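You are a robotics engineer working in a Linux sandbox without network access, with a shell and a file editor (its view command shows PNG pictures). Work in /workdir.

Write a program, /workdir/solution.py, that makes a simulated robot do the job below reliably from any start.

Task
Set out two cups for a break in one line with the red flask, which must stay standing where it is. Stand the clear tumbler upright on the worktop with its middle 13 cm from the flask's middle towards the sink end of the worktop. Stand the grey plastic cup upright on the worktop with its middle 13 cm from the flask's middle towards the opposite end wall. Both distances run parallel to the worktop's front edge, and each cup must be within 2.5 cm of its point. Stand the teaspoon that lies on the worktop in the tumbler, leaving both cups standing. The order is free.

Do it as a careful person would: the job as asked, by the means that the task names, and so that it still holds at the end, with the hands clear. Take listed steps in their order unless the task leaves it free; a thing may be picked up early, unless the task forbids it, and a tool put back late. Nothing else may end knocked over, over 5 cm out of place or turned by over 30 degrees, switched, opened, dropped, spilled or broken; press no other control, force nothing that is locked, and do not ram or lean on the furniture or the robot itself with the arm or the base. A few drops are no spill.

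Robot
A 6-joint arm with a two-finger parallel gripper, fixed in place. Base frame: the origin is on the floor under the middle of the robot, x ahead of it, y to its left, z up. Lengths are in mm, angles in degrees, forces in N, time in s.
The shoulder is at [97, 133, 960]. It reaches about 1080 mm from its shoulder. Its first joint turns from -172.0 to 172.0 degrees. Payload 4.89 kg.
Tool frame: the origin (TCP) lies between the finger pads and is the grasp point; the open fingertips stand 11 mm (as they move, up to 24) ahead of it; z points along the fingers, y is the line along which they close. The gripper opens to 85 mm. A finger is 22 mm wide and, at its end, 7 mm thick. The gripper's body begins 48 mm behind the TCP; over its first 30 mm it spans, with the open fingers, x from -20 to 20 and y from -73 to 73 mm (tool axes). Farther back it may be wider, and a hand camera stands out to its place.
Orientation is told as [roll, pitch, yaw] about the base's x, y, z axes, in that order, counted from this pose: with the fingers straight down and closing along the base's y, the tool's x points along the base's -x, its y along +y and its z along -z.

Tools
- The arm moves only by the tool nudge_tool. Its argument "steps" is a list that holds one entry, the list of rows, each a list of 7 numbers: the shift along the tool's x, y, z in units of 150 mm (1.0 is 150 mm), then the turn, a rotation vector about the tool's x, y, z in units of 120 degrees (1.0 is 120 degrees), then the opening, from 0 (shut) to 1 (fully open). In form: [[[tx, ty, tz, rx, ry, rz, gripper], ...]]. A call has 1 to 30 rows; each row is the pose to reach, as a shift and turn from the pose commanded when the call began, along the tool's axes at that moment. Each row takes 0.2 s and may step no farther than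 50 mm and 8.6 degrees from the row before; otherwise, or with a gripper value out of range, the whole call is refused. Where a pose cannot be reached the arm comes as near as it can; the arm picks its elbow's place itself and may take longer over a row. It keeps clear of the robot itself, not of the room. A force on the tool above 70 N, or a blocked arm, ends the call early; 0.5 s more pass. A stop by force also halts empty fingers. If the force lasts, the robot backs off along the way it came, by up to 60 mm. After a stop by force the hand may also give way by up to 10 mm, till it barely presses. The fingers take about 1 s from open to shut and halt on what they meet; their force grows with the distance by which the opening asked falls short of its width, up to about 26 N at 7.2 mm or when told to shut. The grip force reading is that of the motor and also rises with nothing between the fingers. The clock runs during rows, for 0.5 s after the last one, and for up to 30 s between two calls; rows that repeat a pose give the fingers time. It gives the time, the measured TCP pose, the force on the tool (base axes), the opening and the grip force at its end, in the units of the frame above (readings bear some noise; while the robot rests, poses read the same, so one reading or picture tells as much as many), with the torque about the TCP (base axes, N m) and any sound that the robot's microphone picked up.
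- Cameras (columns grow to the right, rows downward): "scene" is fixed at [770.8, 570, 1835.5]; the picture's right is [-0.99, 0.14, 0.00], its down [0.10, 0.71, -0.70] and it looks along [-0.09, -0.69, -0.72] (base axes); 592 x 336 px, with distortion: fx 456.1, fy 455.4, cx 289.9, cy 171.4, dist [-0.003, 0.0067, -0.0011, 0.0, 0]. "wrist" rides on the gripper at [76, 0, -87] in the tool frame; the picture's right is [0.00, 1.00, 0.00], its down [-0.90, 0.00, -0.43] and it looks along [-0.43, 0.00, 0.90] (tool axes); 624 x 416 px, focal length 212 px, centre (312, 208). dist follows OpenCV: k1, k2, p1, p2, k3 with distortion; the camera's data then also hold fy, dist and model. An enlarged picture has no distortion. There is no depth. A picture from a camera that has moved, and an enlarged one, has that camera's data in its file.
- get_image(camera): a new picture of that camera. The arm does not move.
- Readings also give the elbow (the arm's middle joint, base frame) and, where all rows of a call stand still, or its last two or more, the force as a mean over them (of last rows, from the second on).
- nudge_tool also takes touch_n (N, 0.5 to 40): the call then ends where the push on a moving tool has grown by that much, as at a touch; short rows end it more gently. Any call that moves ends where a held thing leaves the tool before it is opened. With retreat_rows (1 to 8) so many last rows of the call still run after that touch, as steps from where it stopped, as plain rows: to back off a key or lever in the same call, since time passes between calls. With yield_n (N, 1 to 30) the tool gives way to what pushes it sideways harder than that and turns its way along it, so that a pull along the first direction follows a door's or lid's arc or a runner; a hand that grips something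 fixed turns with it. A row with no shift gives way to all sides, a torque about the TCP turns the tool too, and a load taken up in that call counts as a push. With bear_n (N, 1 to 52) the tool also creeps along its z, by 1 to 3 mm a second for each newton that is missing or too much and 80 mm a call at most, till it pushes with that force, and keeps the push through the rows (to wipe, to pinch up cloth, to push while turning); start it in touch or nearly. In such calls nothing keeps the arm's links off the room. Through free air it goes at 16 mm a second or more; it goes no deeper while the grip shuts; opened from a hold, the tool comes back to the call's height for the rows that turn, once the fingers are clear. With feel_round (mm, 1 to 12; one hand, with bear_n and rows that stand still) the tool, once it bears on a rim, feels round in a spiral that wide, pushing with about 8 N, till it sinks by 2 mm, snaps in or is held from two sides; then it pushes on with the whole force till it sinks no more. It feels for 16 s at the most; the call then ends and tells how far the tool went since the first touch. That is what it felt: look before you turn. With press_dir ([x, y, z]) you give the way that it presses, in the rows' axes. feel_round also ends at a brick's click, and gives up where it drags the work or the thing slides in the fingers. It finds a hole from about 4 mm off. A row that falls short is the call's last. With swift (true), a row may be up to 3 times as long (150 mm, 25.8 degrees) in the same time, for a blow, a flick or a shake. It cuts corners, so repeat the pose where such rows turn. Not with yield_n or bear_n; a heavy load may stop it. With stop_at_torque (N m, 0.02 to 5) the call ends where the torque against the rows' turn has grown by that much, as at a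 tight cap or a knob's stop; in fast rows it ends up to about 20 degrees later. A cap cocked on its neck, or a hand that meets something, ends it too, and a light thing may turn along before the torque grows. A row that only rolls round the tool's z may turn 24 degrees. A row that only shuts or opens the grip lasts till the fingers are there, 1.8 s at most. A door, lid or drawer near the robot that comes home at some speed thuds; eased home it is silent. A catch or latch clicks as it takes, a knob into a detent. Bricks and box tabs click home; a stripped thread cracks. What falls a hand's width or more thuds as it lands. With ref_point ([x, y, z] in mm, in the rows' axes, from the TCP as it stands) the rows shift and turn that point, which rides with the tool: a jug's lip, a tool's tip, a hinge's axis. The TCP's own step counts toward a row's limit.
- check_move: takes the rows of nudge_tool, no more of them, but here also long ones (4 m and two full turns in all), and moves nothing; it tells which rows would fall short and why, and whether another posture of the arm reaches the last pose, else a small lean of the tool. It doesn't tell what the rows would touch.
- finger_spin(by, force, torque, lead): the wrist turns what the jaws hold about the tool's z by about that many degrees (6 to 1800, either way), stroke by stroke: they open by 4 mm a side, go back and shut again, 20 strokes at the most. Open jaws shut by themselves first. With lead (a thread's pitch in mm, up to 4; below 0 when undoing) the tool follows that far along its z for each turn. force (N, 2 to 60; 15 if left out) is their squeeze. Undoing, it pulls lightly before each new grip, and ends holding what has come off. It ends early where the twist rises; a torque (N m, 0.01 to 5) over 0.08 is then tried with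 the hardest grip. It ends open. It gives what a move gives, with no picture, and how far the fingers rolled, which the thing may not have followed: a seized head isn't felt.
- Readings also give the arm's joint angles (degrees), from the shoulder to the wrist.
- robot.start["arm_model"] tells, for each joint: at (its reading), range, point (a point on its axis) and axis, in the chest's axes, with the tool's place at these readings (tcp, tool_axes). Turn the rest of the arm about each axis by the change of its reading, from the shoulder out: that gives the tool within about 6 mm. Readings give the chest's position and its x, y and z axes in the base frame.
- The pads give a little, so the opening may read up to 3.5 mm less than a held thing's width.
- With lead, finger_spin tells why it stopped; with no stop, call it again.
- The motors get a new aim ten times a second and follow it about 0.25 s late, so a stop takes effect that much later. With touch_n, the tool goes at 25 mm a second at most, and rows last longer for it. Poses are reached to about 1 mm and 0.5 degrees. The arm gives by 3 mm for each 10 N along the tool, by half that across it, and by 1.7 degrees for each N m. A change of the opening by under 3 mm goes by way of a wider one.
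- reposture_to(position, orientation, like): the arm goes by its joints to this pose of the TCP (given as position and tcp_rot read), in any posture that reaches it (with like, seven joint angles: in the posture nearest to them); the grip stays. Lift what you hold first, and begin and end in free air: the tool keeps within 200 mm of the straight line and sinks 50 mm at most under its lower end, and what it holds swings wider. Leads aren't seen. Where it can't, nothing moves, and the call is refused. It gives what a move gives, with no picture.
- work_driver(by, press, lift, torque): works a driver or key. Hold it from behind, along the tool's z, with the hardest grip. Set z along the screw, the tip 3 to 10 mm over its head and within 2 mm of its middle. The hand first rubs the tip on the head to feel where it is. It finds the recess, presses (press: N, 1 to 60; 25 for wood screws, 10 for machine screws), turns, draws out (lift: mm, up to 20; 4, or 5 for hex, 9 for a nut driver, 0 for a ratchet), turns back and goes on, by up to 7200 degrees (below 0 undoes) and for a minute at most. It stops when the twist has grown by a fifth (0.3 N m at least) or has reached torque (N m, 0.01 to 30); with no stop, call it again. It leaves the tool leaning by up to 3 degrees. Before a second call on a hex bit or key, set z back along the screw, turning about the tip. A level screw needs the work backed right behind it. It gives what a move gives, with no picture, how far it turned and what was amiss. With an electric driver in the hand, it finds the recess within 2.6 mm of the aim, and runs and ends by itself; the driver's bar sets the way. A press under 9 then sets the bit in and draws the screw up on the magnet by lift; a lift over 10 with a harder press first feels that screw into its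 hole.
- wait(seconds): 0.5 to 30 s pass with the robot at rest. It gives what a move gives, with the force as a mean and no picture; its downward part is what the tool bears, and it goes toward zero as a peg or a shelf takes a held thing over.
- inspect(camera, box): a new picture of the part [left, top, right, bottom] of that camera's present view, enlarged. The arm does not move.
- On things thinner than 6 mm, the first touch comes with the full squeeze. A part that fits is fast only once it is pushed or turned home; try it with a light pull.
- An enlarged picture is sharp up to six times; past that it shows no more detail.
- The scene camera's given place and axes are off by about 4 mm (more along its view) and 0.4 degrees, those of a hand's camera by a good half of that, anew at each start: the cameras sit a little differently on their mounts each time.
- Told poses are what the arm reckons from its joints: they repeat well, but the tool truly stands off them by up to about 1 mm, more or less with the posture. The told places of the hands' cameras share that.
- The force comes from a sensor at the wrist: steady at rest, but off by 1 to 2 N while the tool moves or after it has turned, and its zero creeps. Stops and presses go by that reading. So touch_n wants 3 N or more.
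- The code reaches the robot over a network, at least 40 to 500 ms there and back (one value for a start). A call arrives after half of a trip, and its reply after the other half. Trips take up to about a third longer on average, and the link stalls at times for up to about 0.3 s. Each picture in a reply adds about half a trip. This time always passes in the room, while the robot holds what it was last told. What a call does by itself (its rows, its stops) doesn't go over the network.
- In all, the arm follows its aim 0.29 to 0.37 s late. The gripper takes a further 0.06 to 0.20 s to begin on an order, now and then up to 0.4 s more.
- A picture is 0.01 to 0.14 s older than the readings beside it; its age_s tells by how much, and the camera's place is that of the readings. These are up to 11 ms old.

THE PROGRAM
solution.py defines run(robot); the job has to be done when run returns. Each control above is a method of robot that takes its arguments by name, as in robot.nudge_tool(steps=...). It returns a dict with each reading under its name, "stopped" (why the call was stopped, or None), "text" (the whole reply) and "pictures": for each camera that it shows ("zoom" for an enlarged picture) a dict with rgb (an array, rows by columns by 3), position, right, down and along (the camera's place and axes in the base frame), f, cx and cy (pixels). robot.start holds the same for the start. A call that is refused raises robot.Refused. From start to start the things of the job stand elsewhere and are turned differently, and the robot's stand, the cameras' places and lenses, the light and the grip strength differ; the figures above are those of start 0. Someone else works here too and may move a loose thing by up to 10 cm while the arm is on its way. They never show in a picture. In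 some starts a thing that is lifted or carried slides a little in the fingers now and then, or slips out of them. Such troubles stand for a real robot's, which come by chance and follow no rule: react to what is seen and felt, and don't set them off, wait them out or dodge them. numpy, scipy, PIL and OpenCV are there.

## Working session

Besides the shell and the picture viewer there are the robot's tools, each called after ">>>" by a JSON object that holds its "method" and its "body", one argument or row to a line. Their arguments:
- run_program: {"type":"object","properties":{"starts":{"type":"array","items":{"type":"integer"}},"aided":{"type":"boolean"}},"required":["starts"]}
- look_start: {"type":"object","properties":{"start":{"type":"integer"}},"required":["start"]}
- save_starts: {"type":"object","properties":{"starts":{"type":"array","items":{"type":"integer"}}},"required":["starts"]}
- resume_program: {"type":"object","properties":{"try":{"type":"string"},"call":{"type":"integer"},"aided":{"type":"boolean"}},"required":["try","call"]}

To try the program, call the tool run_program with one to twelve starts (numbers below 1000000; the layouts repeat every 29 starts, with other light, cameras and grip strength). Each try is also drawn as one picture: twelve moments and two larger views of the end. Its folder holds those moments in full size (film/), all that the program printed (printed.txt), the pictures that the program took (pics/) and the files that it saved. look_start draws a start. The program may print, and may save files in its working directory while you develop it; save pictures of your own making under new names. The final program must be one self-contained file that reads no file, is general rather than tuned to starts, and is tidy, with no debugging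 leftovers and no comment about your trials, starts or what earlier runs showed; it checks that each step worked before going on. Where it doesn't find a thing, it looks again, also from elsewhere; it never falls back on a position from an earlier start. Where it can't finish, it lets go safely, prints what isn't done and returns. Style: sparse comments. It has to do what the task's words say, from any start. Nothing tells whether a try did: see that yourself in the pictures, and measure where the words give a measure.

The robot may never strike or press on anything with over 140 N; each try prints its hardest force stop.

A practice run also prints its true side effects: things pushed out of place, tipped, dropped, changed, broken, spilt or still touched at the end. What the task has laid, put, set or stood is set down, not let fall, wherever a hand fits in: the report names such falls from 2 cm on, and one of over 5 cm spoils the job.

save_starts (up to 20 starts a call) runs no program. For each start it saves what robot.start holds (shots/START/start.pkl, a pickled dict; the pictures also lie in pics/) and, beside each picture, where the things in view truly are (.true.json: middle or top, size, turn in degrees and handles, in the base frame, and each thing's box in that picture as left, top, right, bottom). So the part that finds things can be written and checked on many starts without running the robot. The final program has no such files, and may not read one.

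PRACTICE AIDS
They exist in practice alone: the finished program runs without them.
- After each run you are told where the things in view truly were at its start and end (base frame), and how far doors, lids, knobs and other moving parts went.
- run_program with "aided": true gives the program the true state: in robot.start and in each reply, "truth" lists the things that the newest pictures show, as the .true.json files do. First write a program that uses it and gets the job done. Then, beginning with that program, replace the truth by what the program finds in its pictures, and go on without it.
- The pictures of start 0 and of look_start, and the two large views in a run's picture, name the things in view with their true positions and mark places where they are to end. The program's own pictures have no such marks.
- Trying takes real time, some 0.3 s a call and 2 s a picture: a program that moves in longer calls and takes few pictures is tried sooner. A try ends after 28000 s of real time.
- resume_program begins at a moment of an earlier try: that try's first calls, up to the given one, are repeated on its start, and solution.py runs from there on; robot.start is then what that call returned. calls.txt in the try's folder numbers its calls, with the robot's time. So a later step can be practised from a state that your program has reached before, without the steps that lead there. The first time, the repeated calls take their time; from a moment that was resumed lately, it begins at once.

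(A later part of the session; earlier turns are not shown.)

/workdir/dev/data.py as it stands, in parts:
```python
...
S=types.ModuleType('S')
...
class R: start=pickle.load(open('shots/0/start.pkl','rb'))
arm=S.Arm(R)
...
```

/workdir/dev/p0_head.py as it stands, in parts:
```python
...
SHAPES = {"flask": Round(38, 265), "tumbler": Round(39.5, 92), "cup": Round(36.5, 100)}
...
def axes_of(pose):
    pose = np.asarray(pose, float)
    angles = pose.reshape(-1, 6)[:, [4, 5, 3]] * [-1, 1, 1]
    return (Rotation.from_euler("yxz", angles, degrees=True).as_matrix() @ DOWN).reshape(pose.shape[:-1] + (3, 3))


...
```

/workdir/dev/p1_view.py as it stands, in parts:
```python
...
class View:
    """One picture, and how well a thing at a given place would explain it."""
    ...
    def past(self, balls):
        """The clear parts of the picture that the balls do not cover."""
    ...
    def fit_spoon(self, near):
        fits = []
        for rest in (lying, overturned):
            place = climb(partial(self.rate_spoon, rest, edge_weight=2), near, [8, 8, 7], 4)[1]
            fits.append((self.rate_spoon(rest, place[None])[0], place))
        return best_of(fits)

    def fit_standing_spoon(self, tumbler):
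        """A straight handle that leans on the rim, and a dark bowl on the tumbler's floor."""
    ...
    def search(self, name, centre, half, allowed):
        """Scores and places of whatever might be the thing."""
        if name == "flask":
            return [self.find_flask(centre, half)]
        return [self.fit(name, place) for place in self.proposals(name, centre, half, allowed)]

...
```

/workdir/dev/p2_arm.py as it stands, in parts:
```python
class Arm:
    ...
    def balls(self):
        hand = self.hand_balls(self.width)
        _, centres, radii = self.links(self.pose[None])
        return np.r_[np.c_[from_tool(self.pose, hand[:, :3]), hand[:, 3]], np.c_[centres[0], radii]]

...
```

View /workdir/runs/034_start151/film.png

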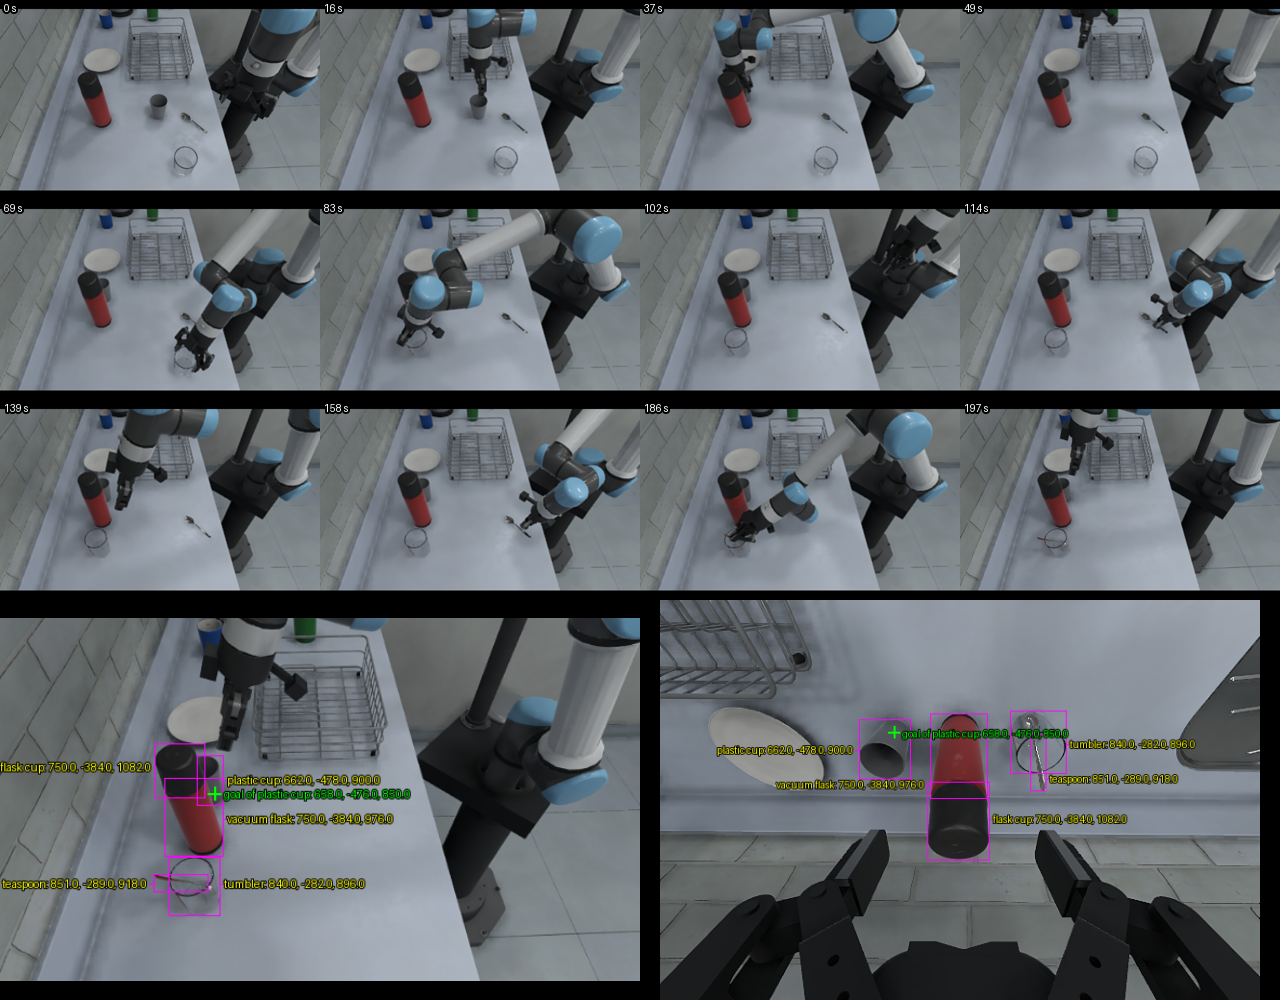

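```bash
cd /workdir && ls runs/034_start151 && cat runs/034_start151/printed.txt && cut -c1-170 runs/034_start151/calls.txt | head -90; ls dev
```

```text
calls.txt
film
film.png
pics
printed.txt
solution.py
Setback: the held thing slipped out of the fingers
Both cups are set out, with the teaspoon in the tumbler.
1 3.7 s nudge_tool
2 3.7 s get_image
3 9.1 s nudge_tool
4 9.2 s get_image
5 16.0 s nudge_tool
6 16.1 s get_image
7 18.5 s nudge_tool
8 18.6 s get_image
9 20.3 s nudge_tool
10 23.7 s nudge_tool
11 25.4 s nudge_tool
12 27.1 s nudge_tool
13 31.5 s nudge_tool
14 32.9 s nudge_tool
15 35.6 s nudge_tool
16 37.3 s nudge_tool
17 39.6 s nudge_tool
18 43.9 s nudge_tool
19 43.9 s get_image
20 48.9 s nudge_tool
21 49.0 s get_image
22 54.7 s nudge_tool
23 54.8 s get_image
24 61.2 s nudge_tool
25 61.2 s get_image
26 63.5 s nudge_tool
27 63.6 s get_image
28 65.5 s nudge_tool
29 68.8 s nudge_tool
30 70.6 s nudge_tool
31 72.3 s nudge_tool
32 76.7 s nudge_tool
33 77.9 s nudge_tool
34 79.1 s nudge_tool
35 80.8 s nudge_tool
36 82.9 s nudge_tool
37 86.2 s nudge_tool
38 86.2 s get_image
39 90.8 s nudge_tool
40 90.9 s get_image
41 96.9 s nudge_tool
42 97.0 s get_image
43 102.4 s nudge_tool
44 108.5 s nudge_tool
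45 108.6 s get_image
46 111.3 s nudge_tool
47 111.3 s get_image
48 114.4 s nudge_tool
49 116.7 s nudge_tool
50 118.2 s nudge_tool
51 120.0 s nudge_tool
52 122.3 s nudge_tool
53 123.1 s nudge_tool
54 126.0 s nudge_tool
55 132.0 s nudge_tool
56 134.5 s nudge_tool
57 134.6 s get_image
58 138.9 s nudge_tool
59 138.9 s get_image
60 144.8 s nudge_tool
61 144.9 s get_image
62 150.0 s nudge_tool
63 156.1 s nudge_tool
64 156.2 s get_image
65 158.4 s nudge_tool
66 158.5 s get_image
67 161.5 s nudge_tool
68 164.0 s nudge_tool
69 165.5 s nudge_tool
70 167.3 s nudge_tool
71 169.6 s nudge_tool
72 169.7 s get_image
73 176.9 s nudge_tool
74 178.2 s nudge_tool
75 178.3 s get_image
76 183.2 s nudge_tool
77 186.5 s nudge_tool
78 188.2 s nudge_tool
79 190.9 s nudge_tool
80 194.3 s nudge_tool
81 196.6 s nudge_tool
82 196.6 s get_image
a.png
aided.py
b.png
build.sh
cand.py
data.py
dbg.py
ed.py
ev1.py
ev10.py
ev11.py
ev12.py
ev13.py
ev14.py
ev15.py
ev16.py
ev17.py
ev2.py
ev3.py
ev4.py
ev5.py
ev5c.py
ev6.py
ev7.py
ev8.py
ev9.py
faults.py
fitarm.py
graze.py
held.pkl
inhand.py
landing.py
landing_f.py
landing_t.py
lay.py
logger.py
m1.py
m2.py
mc.py
mc_drop.txt
mc_move.txt
missed.py
mkheld.py
mkset.py
mock.py
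mont.py
old
outline.py
ov.py
ov_s0.png
ov_s1.png
ov_w0.png
ov_w1.png
p0_head.py
p1_view.py
p2_arm.py
p3_job.py
pic.py
pics2.py
probe1.py
res.pkl
res0.pkl
rt.py
sb.py
set.pkl
show.py
sp1.py
sp2.py
sp3.py
sp4.py
```

View /workdir/runs/035_start165/film.png

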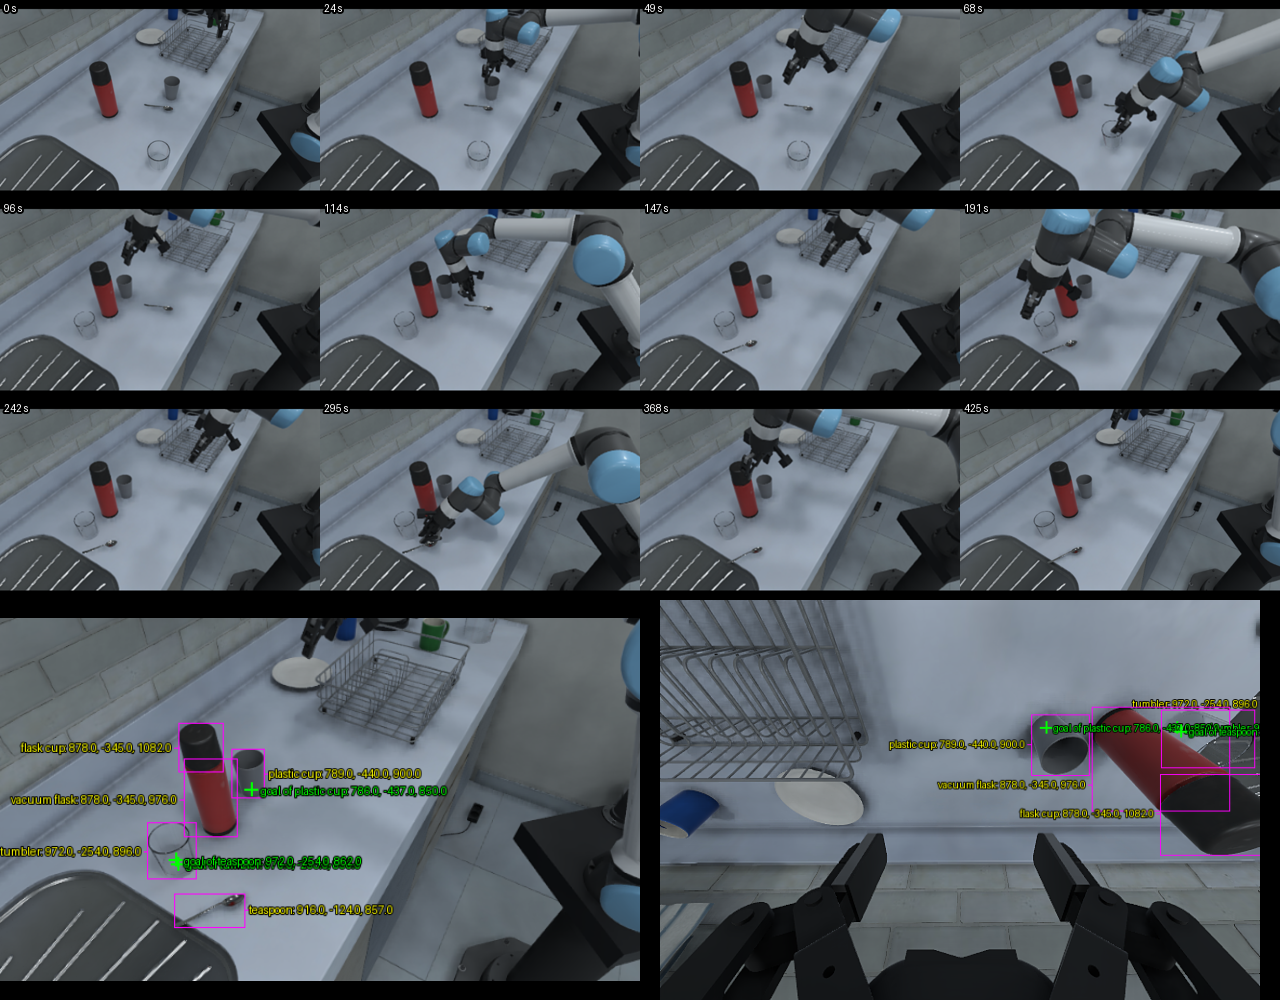

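```bash
cd /workdir && ls runs/035_start165/pics | grep png | tr '\n' ' '; echo; tr '\n' ';' < runs/035_start165/calls.txt | sed 's/nudge_tool/n/g; s/get_image/IMG/g'; echo; cat dev/mont.py; cat dev/data.py; cat dev/pic.py
```

```text
000_scene.png 000_wrist.png 002_wrist.png 005_wrist.png 008_wrist.png 010_wrist.png 026_wrist.png 029_wrist.png 032_wrist.png 034_wrist.png 037_wrist.png 052_wrist.png 055_wrist.png 059_wrist.png 062_wrist.png 070_wrist.png 076_wrist.png 079_wrist.png 081_wrist.png 084_wrist.png 086_wrist.png 089_wrist.png 091_wrist.png 094_wrist.png 096_wrist.png 100_wrist.png 105_wrist.png 108_wrist.png 110_wrist.png 113_wrist.png 115_wrist.png 118_wrist.png 120_wrist.png 122_wrist.png 125_wrist.png 128_wrist.png 131_wrist.png 146_wrist.png 149_wrist.png 151_wrist.png 158_wrist.png 164_wrist.png 166_wrist.png 168_wrist.png 170_wrist.png 173_wrist.png 175_wrist.png 177_wrist.png 180_wrist.png 182_wrist.png 
1 4.3 s n;2 4.6 s IMG;3 10.3 s n;4 10.6 s IMG;5 18.6 s n;6 19.0 s IMG;7 21.7 s n;8 22.0 s IMG;9 24.1 s n;10 27.9 s n;11 29.8 s n;12 31.8 s n;13 36.0 s n;14 37.6 s n;15 40.7 s n;16 42.6 s n;17 45.2 s n;18 49.5 s n;19 49.8 s IMG;20 55.6 s n;21 56.0 s IMG;22 62.0 s n;23 62.3 s IMG;24 65.1 s n;25 65.5 s IMG;26 68.4 s n;27 68.8 s IMG;28 71.4 s n;29 75.0 s n;30 77.1 s n;31 79.1 s n;32 83.1 s n;33 84.7 s n;34 87.5 s n;35 89.2 s n;36 91.6 s n;37 96.0 s n;38 96.4 s IMG;39 101.7 s n;40 102.1 s IMG;41 107.7 s n;42 111.0 s n;43 111.4 s IMG;44 114.0 s n;45 114.4 s IMG;46 117.8 s n;47 120.5 s n;48 122.3 s n;49 124.4 s n;50 127.0 s n;51 127.3 s IMG;52 132.8 s n;53 135.7 s n;54 138.6 s n;55 141.3 s n;56 141.7 s IMG;57 147.0 s n;58 147.3 s IMG;59 153.9 s n;60 154.2 s IMG;61 160.9 s n;62 161.3 s IMG;63 168.7 s n;64 169.1 s IMG;65 177.4 s n;66 177.8 s IMG;67 184.5 s n;68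 184.8 s IMG;69 190.6 s n;70 190.9 s IMG;71 198.0 s n;72 198.3 s IMG;73 203.4 s n;74 210.3 s n;75 210.7 s IMG;76 214.5 s n;77 220.9 s n;78 223.3 s n;79 223.6 s IMG;80 229.0 s n;81 229.4 s IMG;82 234.8 s n;83 235.2 s IMG;84 241.8 s n;85 242.1 s IMG;86 249.6 s n;87 249.9 s IMG;88 258.4 s n;89 258.8 s IMG;90 265.5 s n;91 265.9 s IMG;92 271.5 s n;93 271.8 s IMG;94 279.0 s n;95 279.4 s IMG;96 284.5 s n;97 291.6 s n;98 291.9 s IMG;99 294.8 s n;100 295.2 s IMG;101 298.7 s n;102 301.8 s n;103 303.6 s n;104 305.5 s n;105 307.9 s n;106 310.4 s n;107 313.4 s n;108 316.2 s n;109 318.2 s n;110 320.5 s n;111 326.4 s n;112 328.7 s n;113 329.1 s IMG;114 334.6 s n;115 339.2 s n;116 339.6 s IMG;117 342.0 s n;118 342.4 s IMG;119 345.9 s n;120 348.8 s n;121 350.5 s n;122 352.7 s n;123 355.2 s n;124 355.6 s IMG;125 359.3 s n;126 362.3 s n;127 365.5 s n;128 368.3 s n;129 368.6 s IMG;130 374.2 s n;131 374.6 s IMG;132 380.0 s n;133 380.3 s IMG;134 387.0 s n;135 387.4 s IMG;136 394.8 s n;137 395.1 s IMG;138 403.5 s n;139 403.9 s IMG;140 410.6 s n;141 411.0 s IMG;142 416.5 s n;143 416.9 s IMG;144 424.2 s n;145 424.6 s IMG;
import cv2,numpy as np,sys
def mont(ims,cols,h,out,w=None):
    L=[cv2.resize(a,(int(a.shape[1]*h/a.shape[0]),h),interpolation=cv2.INTER_AREA if a.shape[0]>h else cv2.INTER_CUBIC) for a in ims]
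    w=max(a.shape[1] for a in L)
    L=[np.pad(a,((0,0),(0,w-a.shape[1]),(0,0))) for a in L]
    while len(L)%cols: L.append(np.zeros_like(L[0]))
    cv2.imwrite(out,np.vstack([np.hstack(L[i:i+cols]) for i in range(0,len(L),cols)]))
if __name__=='__main__':
    mont([cv2.imread(f) for f in sys.argv[4:]],int(sys.argv[2]),int(sys.argv[3]),sys.argv[1])
import pickle,glob,json,numpy as np,sys,os
sys.path.insert(0,'.')
import types
S=types.ModuleType('S')
exec(compile('\n\n'.join(open(f'dev/{f}.py').read() for f in ('p0_head','p1_view','p2_arm','p3_job') if os.path.exists(f'dev/{f}.py')),'S','exec'),S.__dict__)
np.set_printoptions(precision=2,suppress=True,linewidth=200)
NAMES={'tumbler':'tumbler','plastic cup':'cup','vacuum flask':'flask','teaspoon':'spoon'}
class R: start=pickle.load(open('shots/0/start.pkl','rb'))
arm=S.Arm(R)
def view(e,cam,off=0):
    v=S.View(e['pictures'][cam]); v.eye+=off
    if e['pose'] is not None:
        h=arm.hand_balls(e['width']); h[:,:3]=e['pose'][:3]+h[:,:3]@S.axes_of(e['pose']).T
        _,c,r=arm.links(e['pose'][None]); v.clear=v.past(np.r_[h,np.c_[c[0],r]])
        v.clear_worktop=v.past(np.reshape([[*e['raw'][n]['centre'][:2],z,S.SHAPES[n].rim] for n in ('flask','cup') if n in e['raw'] for z in np.arange(S.TOP+12,S.TOP+S.SHAPES[n].height,25)],(-1,4)))
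    v.hide=lambda b:setattr(v,'clear',v.past(b))
    return v
def entries(pat,tags):
    import re
    for d in sorted(glob.glob(pat)):
        if not os.path.exists(d+'/log.pkl'): continue
        for k,e in enumerate(pickle.load(open(d+'/log.pkl','rb'))):
            for cam in e['pictures']:
                if re.search(tags,e['tag']+' '+cam): yield d[5:],k,e,cam
from data import *
import cv2
from mont import mont
out=[]
for a in sys.argv[3:]:
    run,ks=a.split(':'); L=pickle.load(open(f'runs/{run}/log.pkl','rb'))
    for k in ks.split(','):
        e=L[int(k)]; cam=list(e['pictures'])[0]; im=e['pictures'][cam]['rgb'][...,::-1].copy()
        cv2.putText(im,f"{run} {k} {e['tag'][:12]}",(5,20),0,.7,(0,255,255),2); out.append(im)
mont(out,int(sys.argv[1]),int(sys.argv[2]),'dev/a.png')
```

```bash
cd /workdir && export OMP_NUM_THREADS=1 OPENBLAS_NUM_THREADS=1 && P=runs/035_start165/pics; cat $P/164_wrist.json; echo; python dev/mont.py dev/a.png 3 416 $P/164_wrist.png $P/166_wrist.png $P/168_wrist.png $P/170_wrist.png $P/173_wrist.png $P/175_wrist.png $P/177_wrist.png $P/180_wrist.png $P/182_wrist.png; ls -lt dev/*.py | head -20; cat dev/mkset.py; nproc; free -g
```

```text
{"position": [740.1, -154.7, 1235.4], "right": [0.7085, 0.7057, -0.0003], "down": [0.4927, -0.4943, 0.7162], "along": [0.5053, -0.5075, -0.698], "f": 211.6, "cx": 312.0, "cy": 208.0, "age_s": 0.117}
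-rw-r--r-- 1 agent agent  1322 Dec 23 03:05 dev/missed.py
-rw-r--r-- 1 agent agent  4514 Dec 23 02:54 dev/mc.py
-rw-r--r-- 1 agent agent   640 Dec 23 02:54 dev/dbg.py
-rw-r--r-- 1 agent agent 20908 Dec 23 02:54 dev/p3_job.py
-rw-r--r-- 1 agent agent 17836 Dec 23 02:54 dev/p2_arm.py
-rw-r--r-- 1 agent agent  3900 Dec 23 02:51 dev/p0_head.py
-rw-r--r-- 1 agent agent  1725 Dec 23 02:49 dev/fitarm.py
-rw-r--r-- 1 agent agent  2666 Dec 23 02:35 dev/outline.py
-rw-r--r-- 1 agent agent  1568 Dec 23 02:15 dev/graze.py
-rw-r--r-- 1 agent agent  1770 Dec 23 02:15 dev/rt.py
-rw-r--r-- 1 agent agent  1730 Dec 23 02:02 dev/landing_f.py
-rw-r--r-- 1 agent agent  1354 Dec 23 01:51 dev/landing_t.py
-rw-r--r-- 1 agent agent  1326 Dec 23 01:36 dev/landing.py
-rw-r--r-- 1 agent agent   299 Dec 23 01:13 dev/probe1.py
-rw-r--r-- 1 agent agent   342 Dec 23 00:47 dev/ev17.py
-rw-r--r-- 1 agent agent 17158 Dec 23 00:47 dev/p1_view.py
-rw-r--r-- 1 agent agent  1329 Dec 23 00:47 dev/ev16.py
-rw-r--r-- 1 agent agent  2044 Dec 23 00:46 dev/ev15.py
-rw-r--r-- 1 agent agent  1312 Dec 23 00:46 dev/mkheld.py
-rw-r--r-- 1 agent agent   279 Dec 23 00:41 dev/pics2.py
from data import *
out=[]
for d,k,e,cam in entries('runs/0[0-9][06-9]_*','^(survey|approach).*wrist'):
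    if 'mount' not in e or e['mount'] is None or 'spoon' not in e['raw']: continue
    v=view(e,cam,S.axes_of(e['pose'])@e['mount'])
    t=e['raw']['spoon']; tr=np.array(t['centre'][:2]+[t['yaw']])
    lies=t['centre'][2]<870
    balls=[[*e['raw'][n]['centre'][:2],z,S.SHAPES[n].rim-3] for n in S.SHAPES if n in e['raw'] for z in np.arange(S.TOP+25,S.TOP+S.SHAPES[n].height-15,15)]
    v.hide(np.array(balls))
    vis=float(v.shows(S.lying(tr,S.spoon_outline()[0]))) if lies else 0
    out.append(dict(d=d,k=k,e={q:e[q] for q in('pictures','pose','width','mount','frame','tag','raw')},tr=tr,vis=vis,lies=lies,tilt=t['tilt']))
pickle.dump(out,open('dev/set.pkl','wb'))
import collections
print(collections.Counter((o['e']['tag'][:4],o['lies'],o['vis']>.95) for o in out))
1
               total        used        free      shared  buff/cache   available
Mem:               3           0           3           0           0           3
Swap:              0           0           0
```

View /workdir/dev/a.png

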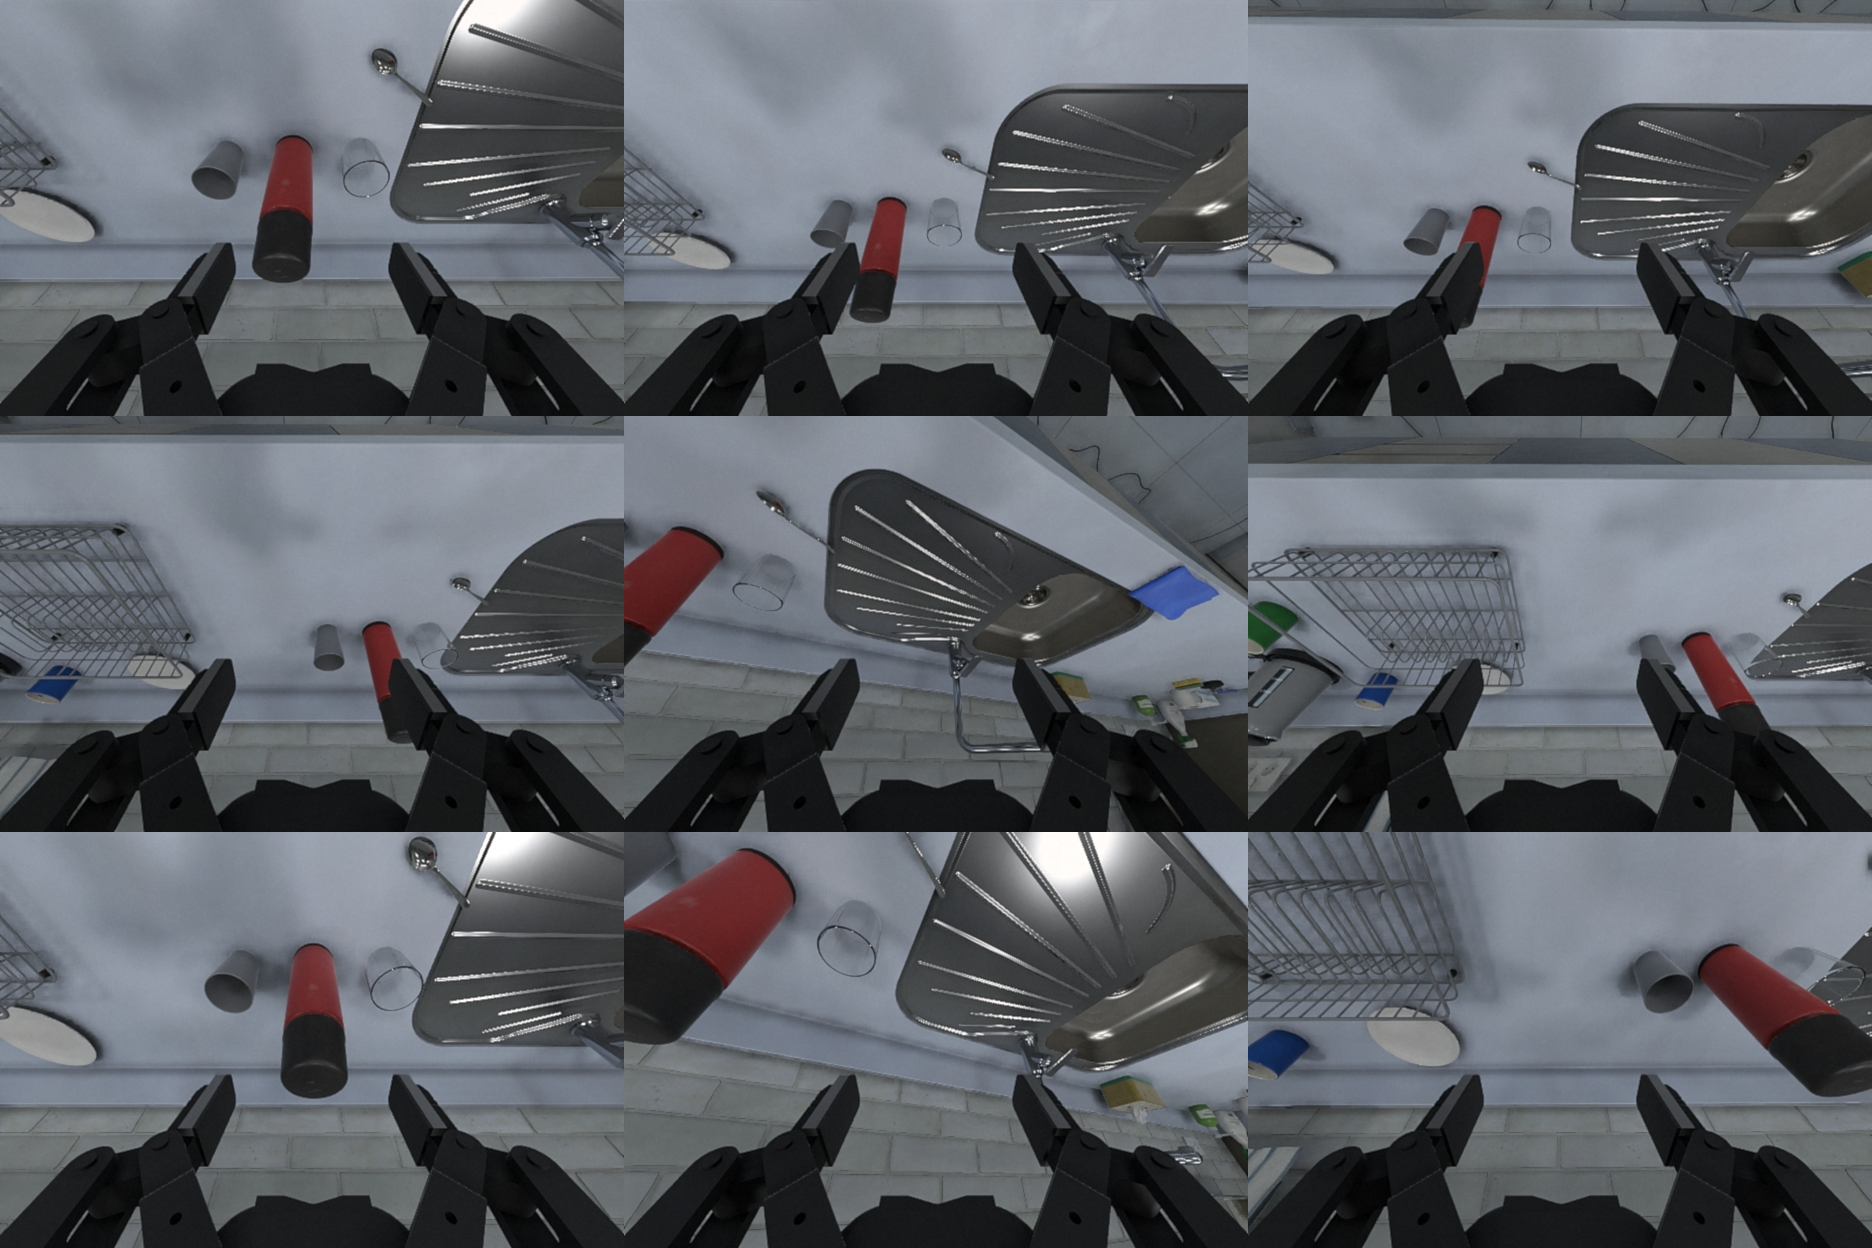

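```bash
cd /workdir && export OMP_NUM_THREADS=1 OPENBLAS_NUM_THREADS=1 && cat > dev/rv.py <<'E'
from data import *
import cv2
from scipy.spatial.transform import Rotation
CAM=None
def load(f):
    p=json.load(open(f[:-4]+'.json')); p['rgb']=cv2.imread(f)[...,::-1]; return p
def cam_axes(p): return np.array([p['right'],p['down'],p['along']]).T
p0=R.start['pictures']['wrist']; A0=S.axes_of(arm.pose)
CAMR=A0.T@cam_axes(p0); CAMT=A0.T@(np.array(p0['position'])-arm.pose[:3])
def pose_of(p):
    A=cam_axes(p)@CAMR.T; t=np.array(p['position'])-A@CAMT
    tilt,roll,head=Rotation.from_matrix(A@S.DOWN).as_euler('yxz',degrees=True)
    return np.r_[t,head,-tilt,roll]
def rview(f,places,width=85):
    p=load(f); v=S.View(p); arm.pose=pose_of(p); arm.width=width
    v.clear=v.past(arm.balls())
    v.clear_worktop=v.past(np.reshape([[*places[n][:2],z,S.SHAPES[n].rim] for n in ('flask','cup') if n in places for z in np.arange(S.TOP+12,S.TOP+S.SHAPES[n].height,25)],(-1,4)))
    v.rgb=p['rgb']
    return v
E
cat > dev/r165.py <<'E'
from rv import *
pl=dict(flask=np.array([878,-345.]),cup=np.array([789,-440.]),tumbler=np.array([972,-254.]))
for ks,sp in (([76,79,81,84,86,89,91,94,96,108,110,113,115,118,120,122,125],None),([164,166,168,170,173,175,177,180,182],np.array([916,-124,-169.]))):
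  for k in ks:
    v=rview(f'runs/035_start165/pics/{k:03d}_wrist.png',pl)
    c=sorted(v.search('spoon',np.array([800,-300.]),680,lambda p:np.ones(p.shape[:-1],bool)),key=lambda f:-f[0])[:3]
    s,p=v.fit_standing_spoon(pl['tumbler'])
    print(k,'stand %.2f'%s,p,'| true',v.fit_spoon(sp) if sp is not None else '','|',[('%.2f'%a,b.round()) for a,b in c])
E
python dev/r165.py; P=runs/035_start165/pics; python dev/mont.py dev/a.png 3 416 $P/076_wrist.png $P/081_wrist.png $P/100_wrist.png $P/105_wrist.png $P/108_wrist.png $P/128_wrist.png $P/131_wrist.png $P/146_wrist.png $P/151_wrist.png
```

```text
76 stand 0.28 [ 964.67 -254.85   64.64] | true  | [('0.40', array([921., -61., 118.])), ('0.38', array([ 932., -162.,  184.])), ('0.33', array([ 506., -759.,   57.]))]
79 stand 0.19 [ 967.52 -256.13  283.04] | true  | [('0.40', array([ 287., -551.,   41.])), ('0.38', array([ 930., -164.,  186.])), ('0.37', array([ 290., -551.,  234.]))]
81 stand 0.52 [ 964.67 -246.99  238.35] | true  | [('0.52', array([ 930., -165.,  183.])), ('0.37', array([1226.,  -45.,   74.])), ('0.34', array([1265.,    4.,   70.]))]
84 stand 0.23 [ 968.21 -246.72  157.97] | true  | [('0.39', array([ 932., -163.,  185.])), ('0.37', array([ 307., -532.,  234.])), ('0.37', array([ 244., -595.,   42.]))]
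86 stand 0.43 [ 969.87 -246.4    -0.53] | true  | [('0.44', array([ 929., -168.,  184.])), ('0.34', array([1240.,   50.,   68.])), ('0.34', array([1267.,   11.,   70.]))]
89 stand 0.18 [ 959.76 -251.33   66.45] | true  | [('0.43', array([ 247., -394.,   48.])), ('0.43', array([ 248., -393.,   48.])), ('0.41', array([ 406., -238.,  219.]))]
91 stand 0.14 [ 975.47 -246.67  165.55] | true  | [('0.40', array([1345.,  -88.,  242.])), ('0.38', array([ 932., -163.,  186.])), ('0.37', array([1342., -179.,   57.]))]
94 stand 0.12 [ 962.   -264.32   19.68] | true  | [('0.48', array([1298., -185.,   67.])), ('0.45', array([1295.,  -33.,   77.])), ('0.42', array([1278., -234.,   51.]))]
96 stand 0.62 [ 978.85 -259.15  283.04] | true  | [('0.46', array([ 505., -889.,   55.])), ('0.36', array([ 412., -644.,  120.])), ('0.30', array([ 346., -710.,  121.]))]
108 stand 0.35 [ 960.4  -246.35  241.76] | true  | [('0.47', array([ 929., -165.,  185.])), ('0.39', array([1245.,  -26.,   71.])), ('0.38', array([1232.,  -43.,   73.]))]
110 stand 0.41 [ 963.01 -257.87   13.81] | true  | [('0.47', array([ 932., -165.,  182.])), ('0.34', array([1226.,  -44.,   73.])), ('0.34', array([1233.,  -32.,   73.]))]
113 stand 0.19 [ 968.21 -243.68  150.56] | true  | [('0.46', array([ 929., -164.,  183.])), ('0.40', array([ 279., -567.,  223.])), ('0.38', array([ 291., -546.,   41.]))]
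115 stand 0.40 [ 968.19 -256.85  357.01] | true  | [('0.45', array([ 929., -167.,  183.])), ('0.41', array([1153.,   38.,   61.])), ('0.36', array([1242.,   52.,   69.]))]
118 stand 0.18 [ 960.08 -250.53   66.24] | true  | [('0.41', array([ 412., -233.,  218.])), ('0.39', array([ 422., -224.,  219.])), ('0.39', array([ 250., -391.,   48.]))]
120 stand 0.14 [ 977.52 -246.67  164.  ] | true  | [('0.39', array([1342.,  -97.,  242.])), ('0.37', array([1344., -176.,   58.])), ('0.37', array([ 933., -162.,  185.]))]
122 stand 0.14 [ 966.32 -262.29   20.21] | true  | [('0.45', array([1334., -188.,   57.])), ('0.45', array([1334., -188.,   56.])), ('0.43', array([1290.,  -41.,   76.]))]
125 stand 0.61 [ 965.52 -260.16  314.51] | true  | [('0.44', array([ 506., -889.,   55.])), ('0.43', array([ 508., -754.,   56.])), ('0.36', array([ 413., -644.,  121.]))]
164 stand 0.15 [ 961.73 -244.21  277.76] | true (np.float64(0.3232333784793433), array([ 913.33, -122.29, -166.44])) | [('0.41', array([1337., -185.,   56.])), ('0.36', array([1341.,  -95.,  241.])), ('0.35', array([931., -70., 123.]))]
166 stand 0.40 [ 969.01 -246.67  248.  ] | true (np.float64(0.347430601384044), array([ 914.93, -122.66, -168.66])) | [('0.35', array([ 915., -123.,  191.])), ('0.34', array([1214.,  -63.,   73.])), ('0.34', array([1237.,  -33.,   73.]))]
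168 stand 0.47 [ 967.01 -262.67   13.87] | true (np.float64(0.3249020726781673), array([ 913.72, -122.78, -168.16])) | [('0.36', array([1227.,  -42.,   74.])), ('0.33', array([1258.,   -2.,   71.])), ('0.31', array([1267.,    7.,   71.]))]
170 stand 0.20 [ 960.08 -243.2    56.91] | true (np.float64(0.40686239129869994), array([ 922.72, -121.59, -167.  ])) | [('0.41', array([ 923., -122.,  193.])), ('0.36', array([ 246., -596.,   37.])), ('0.35', array([ 230., -613.,   42.]))]
173 stand 0.42 [ 966.   -257.33  356.  ] | true (np.float64(0.2973308140003225), array([ 912.27, -124.38, -169.9 ])) | [('0.34', array([1339., -162.,   57.])), ('0.34', array([1121.,   73.,   56.])), ('0.33', array([1236.,   44.,   69.]))]
175 stand 0.13 [ 959.76 -251.33   66.67] | true (np.float64(0.1858530949101368), array([ 916.38, -124.  , -167.23])) | [('0.43', array([ 290., -548.,   39.])), ('0.40', array([ 399., -243.,  218.])), ('0.38', array([ 416., -227.,  218.]))]
177 stand 0.12 [ 975.17 -246.67  168.48] | true (np.float64(0.2986635991311347), array([ 914.02, -122.66, -164.93])) | [('0.38', array([951., -91., 323.])), ('0.34', array([1338., -187.,   56.])), ('0.33', array([ 517., -762.,   72.]))]
180 stand 0.11 [ 965.15 -262.61   20.05] | true (np.float64(0.0), array([ 903.01, -136.99, -180.37])) | [('0.44', array([1343., -178.,   57.])), ('0.43', array([1272., -240.,   51.])), ('0.42', array([1306., -174.,   69.]))]
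182 stand 0.80 [ 978.21 -265.12  306.56] | true (np.float64(0.0), array([ 903.01, -136.99, -180.37])) | [('0.50', array([ 507., -889.,   55.])), ('0.40', array([ 504., -757.,   53.])), ('0.36', array([ 406., -638.,  120.]))]
```

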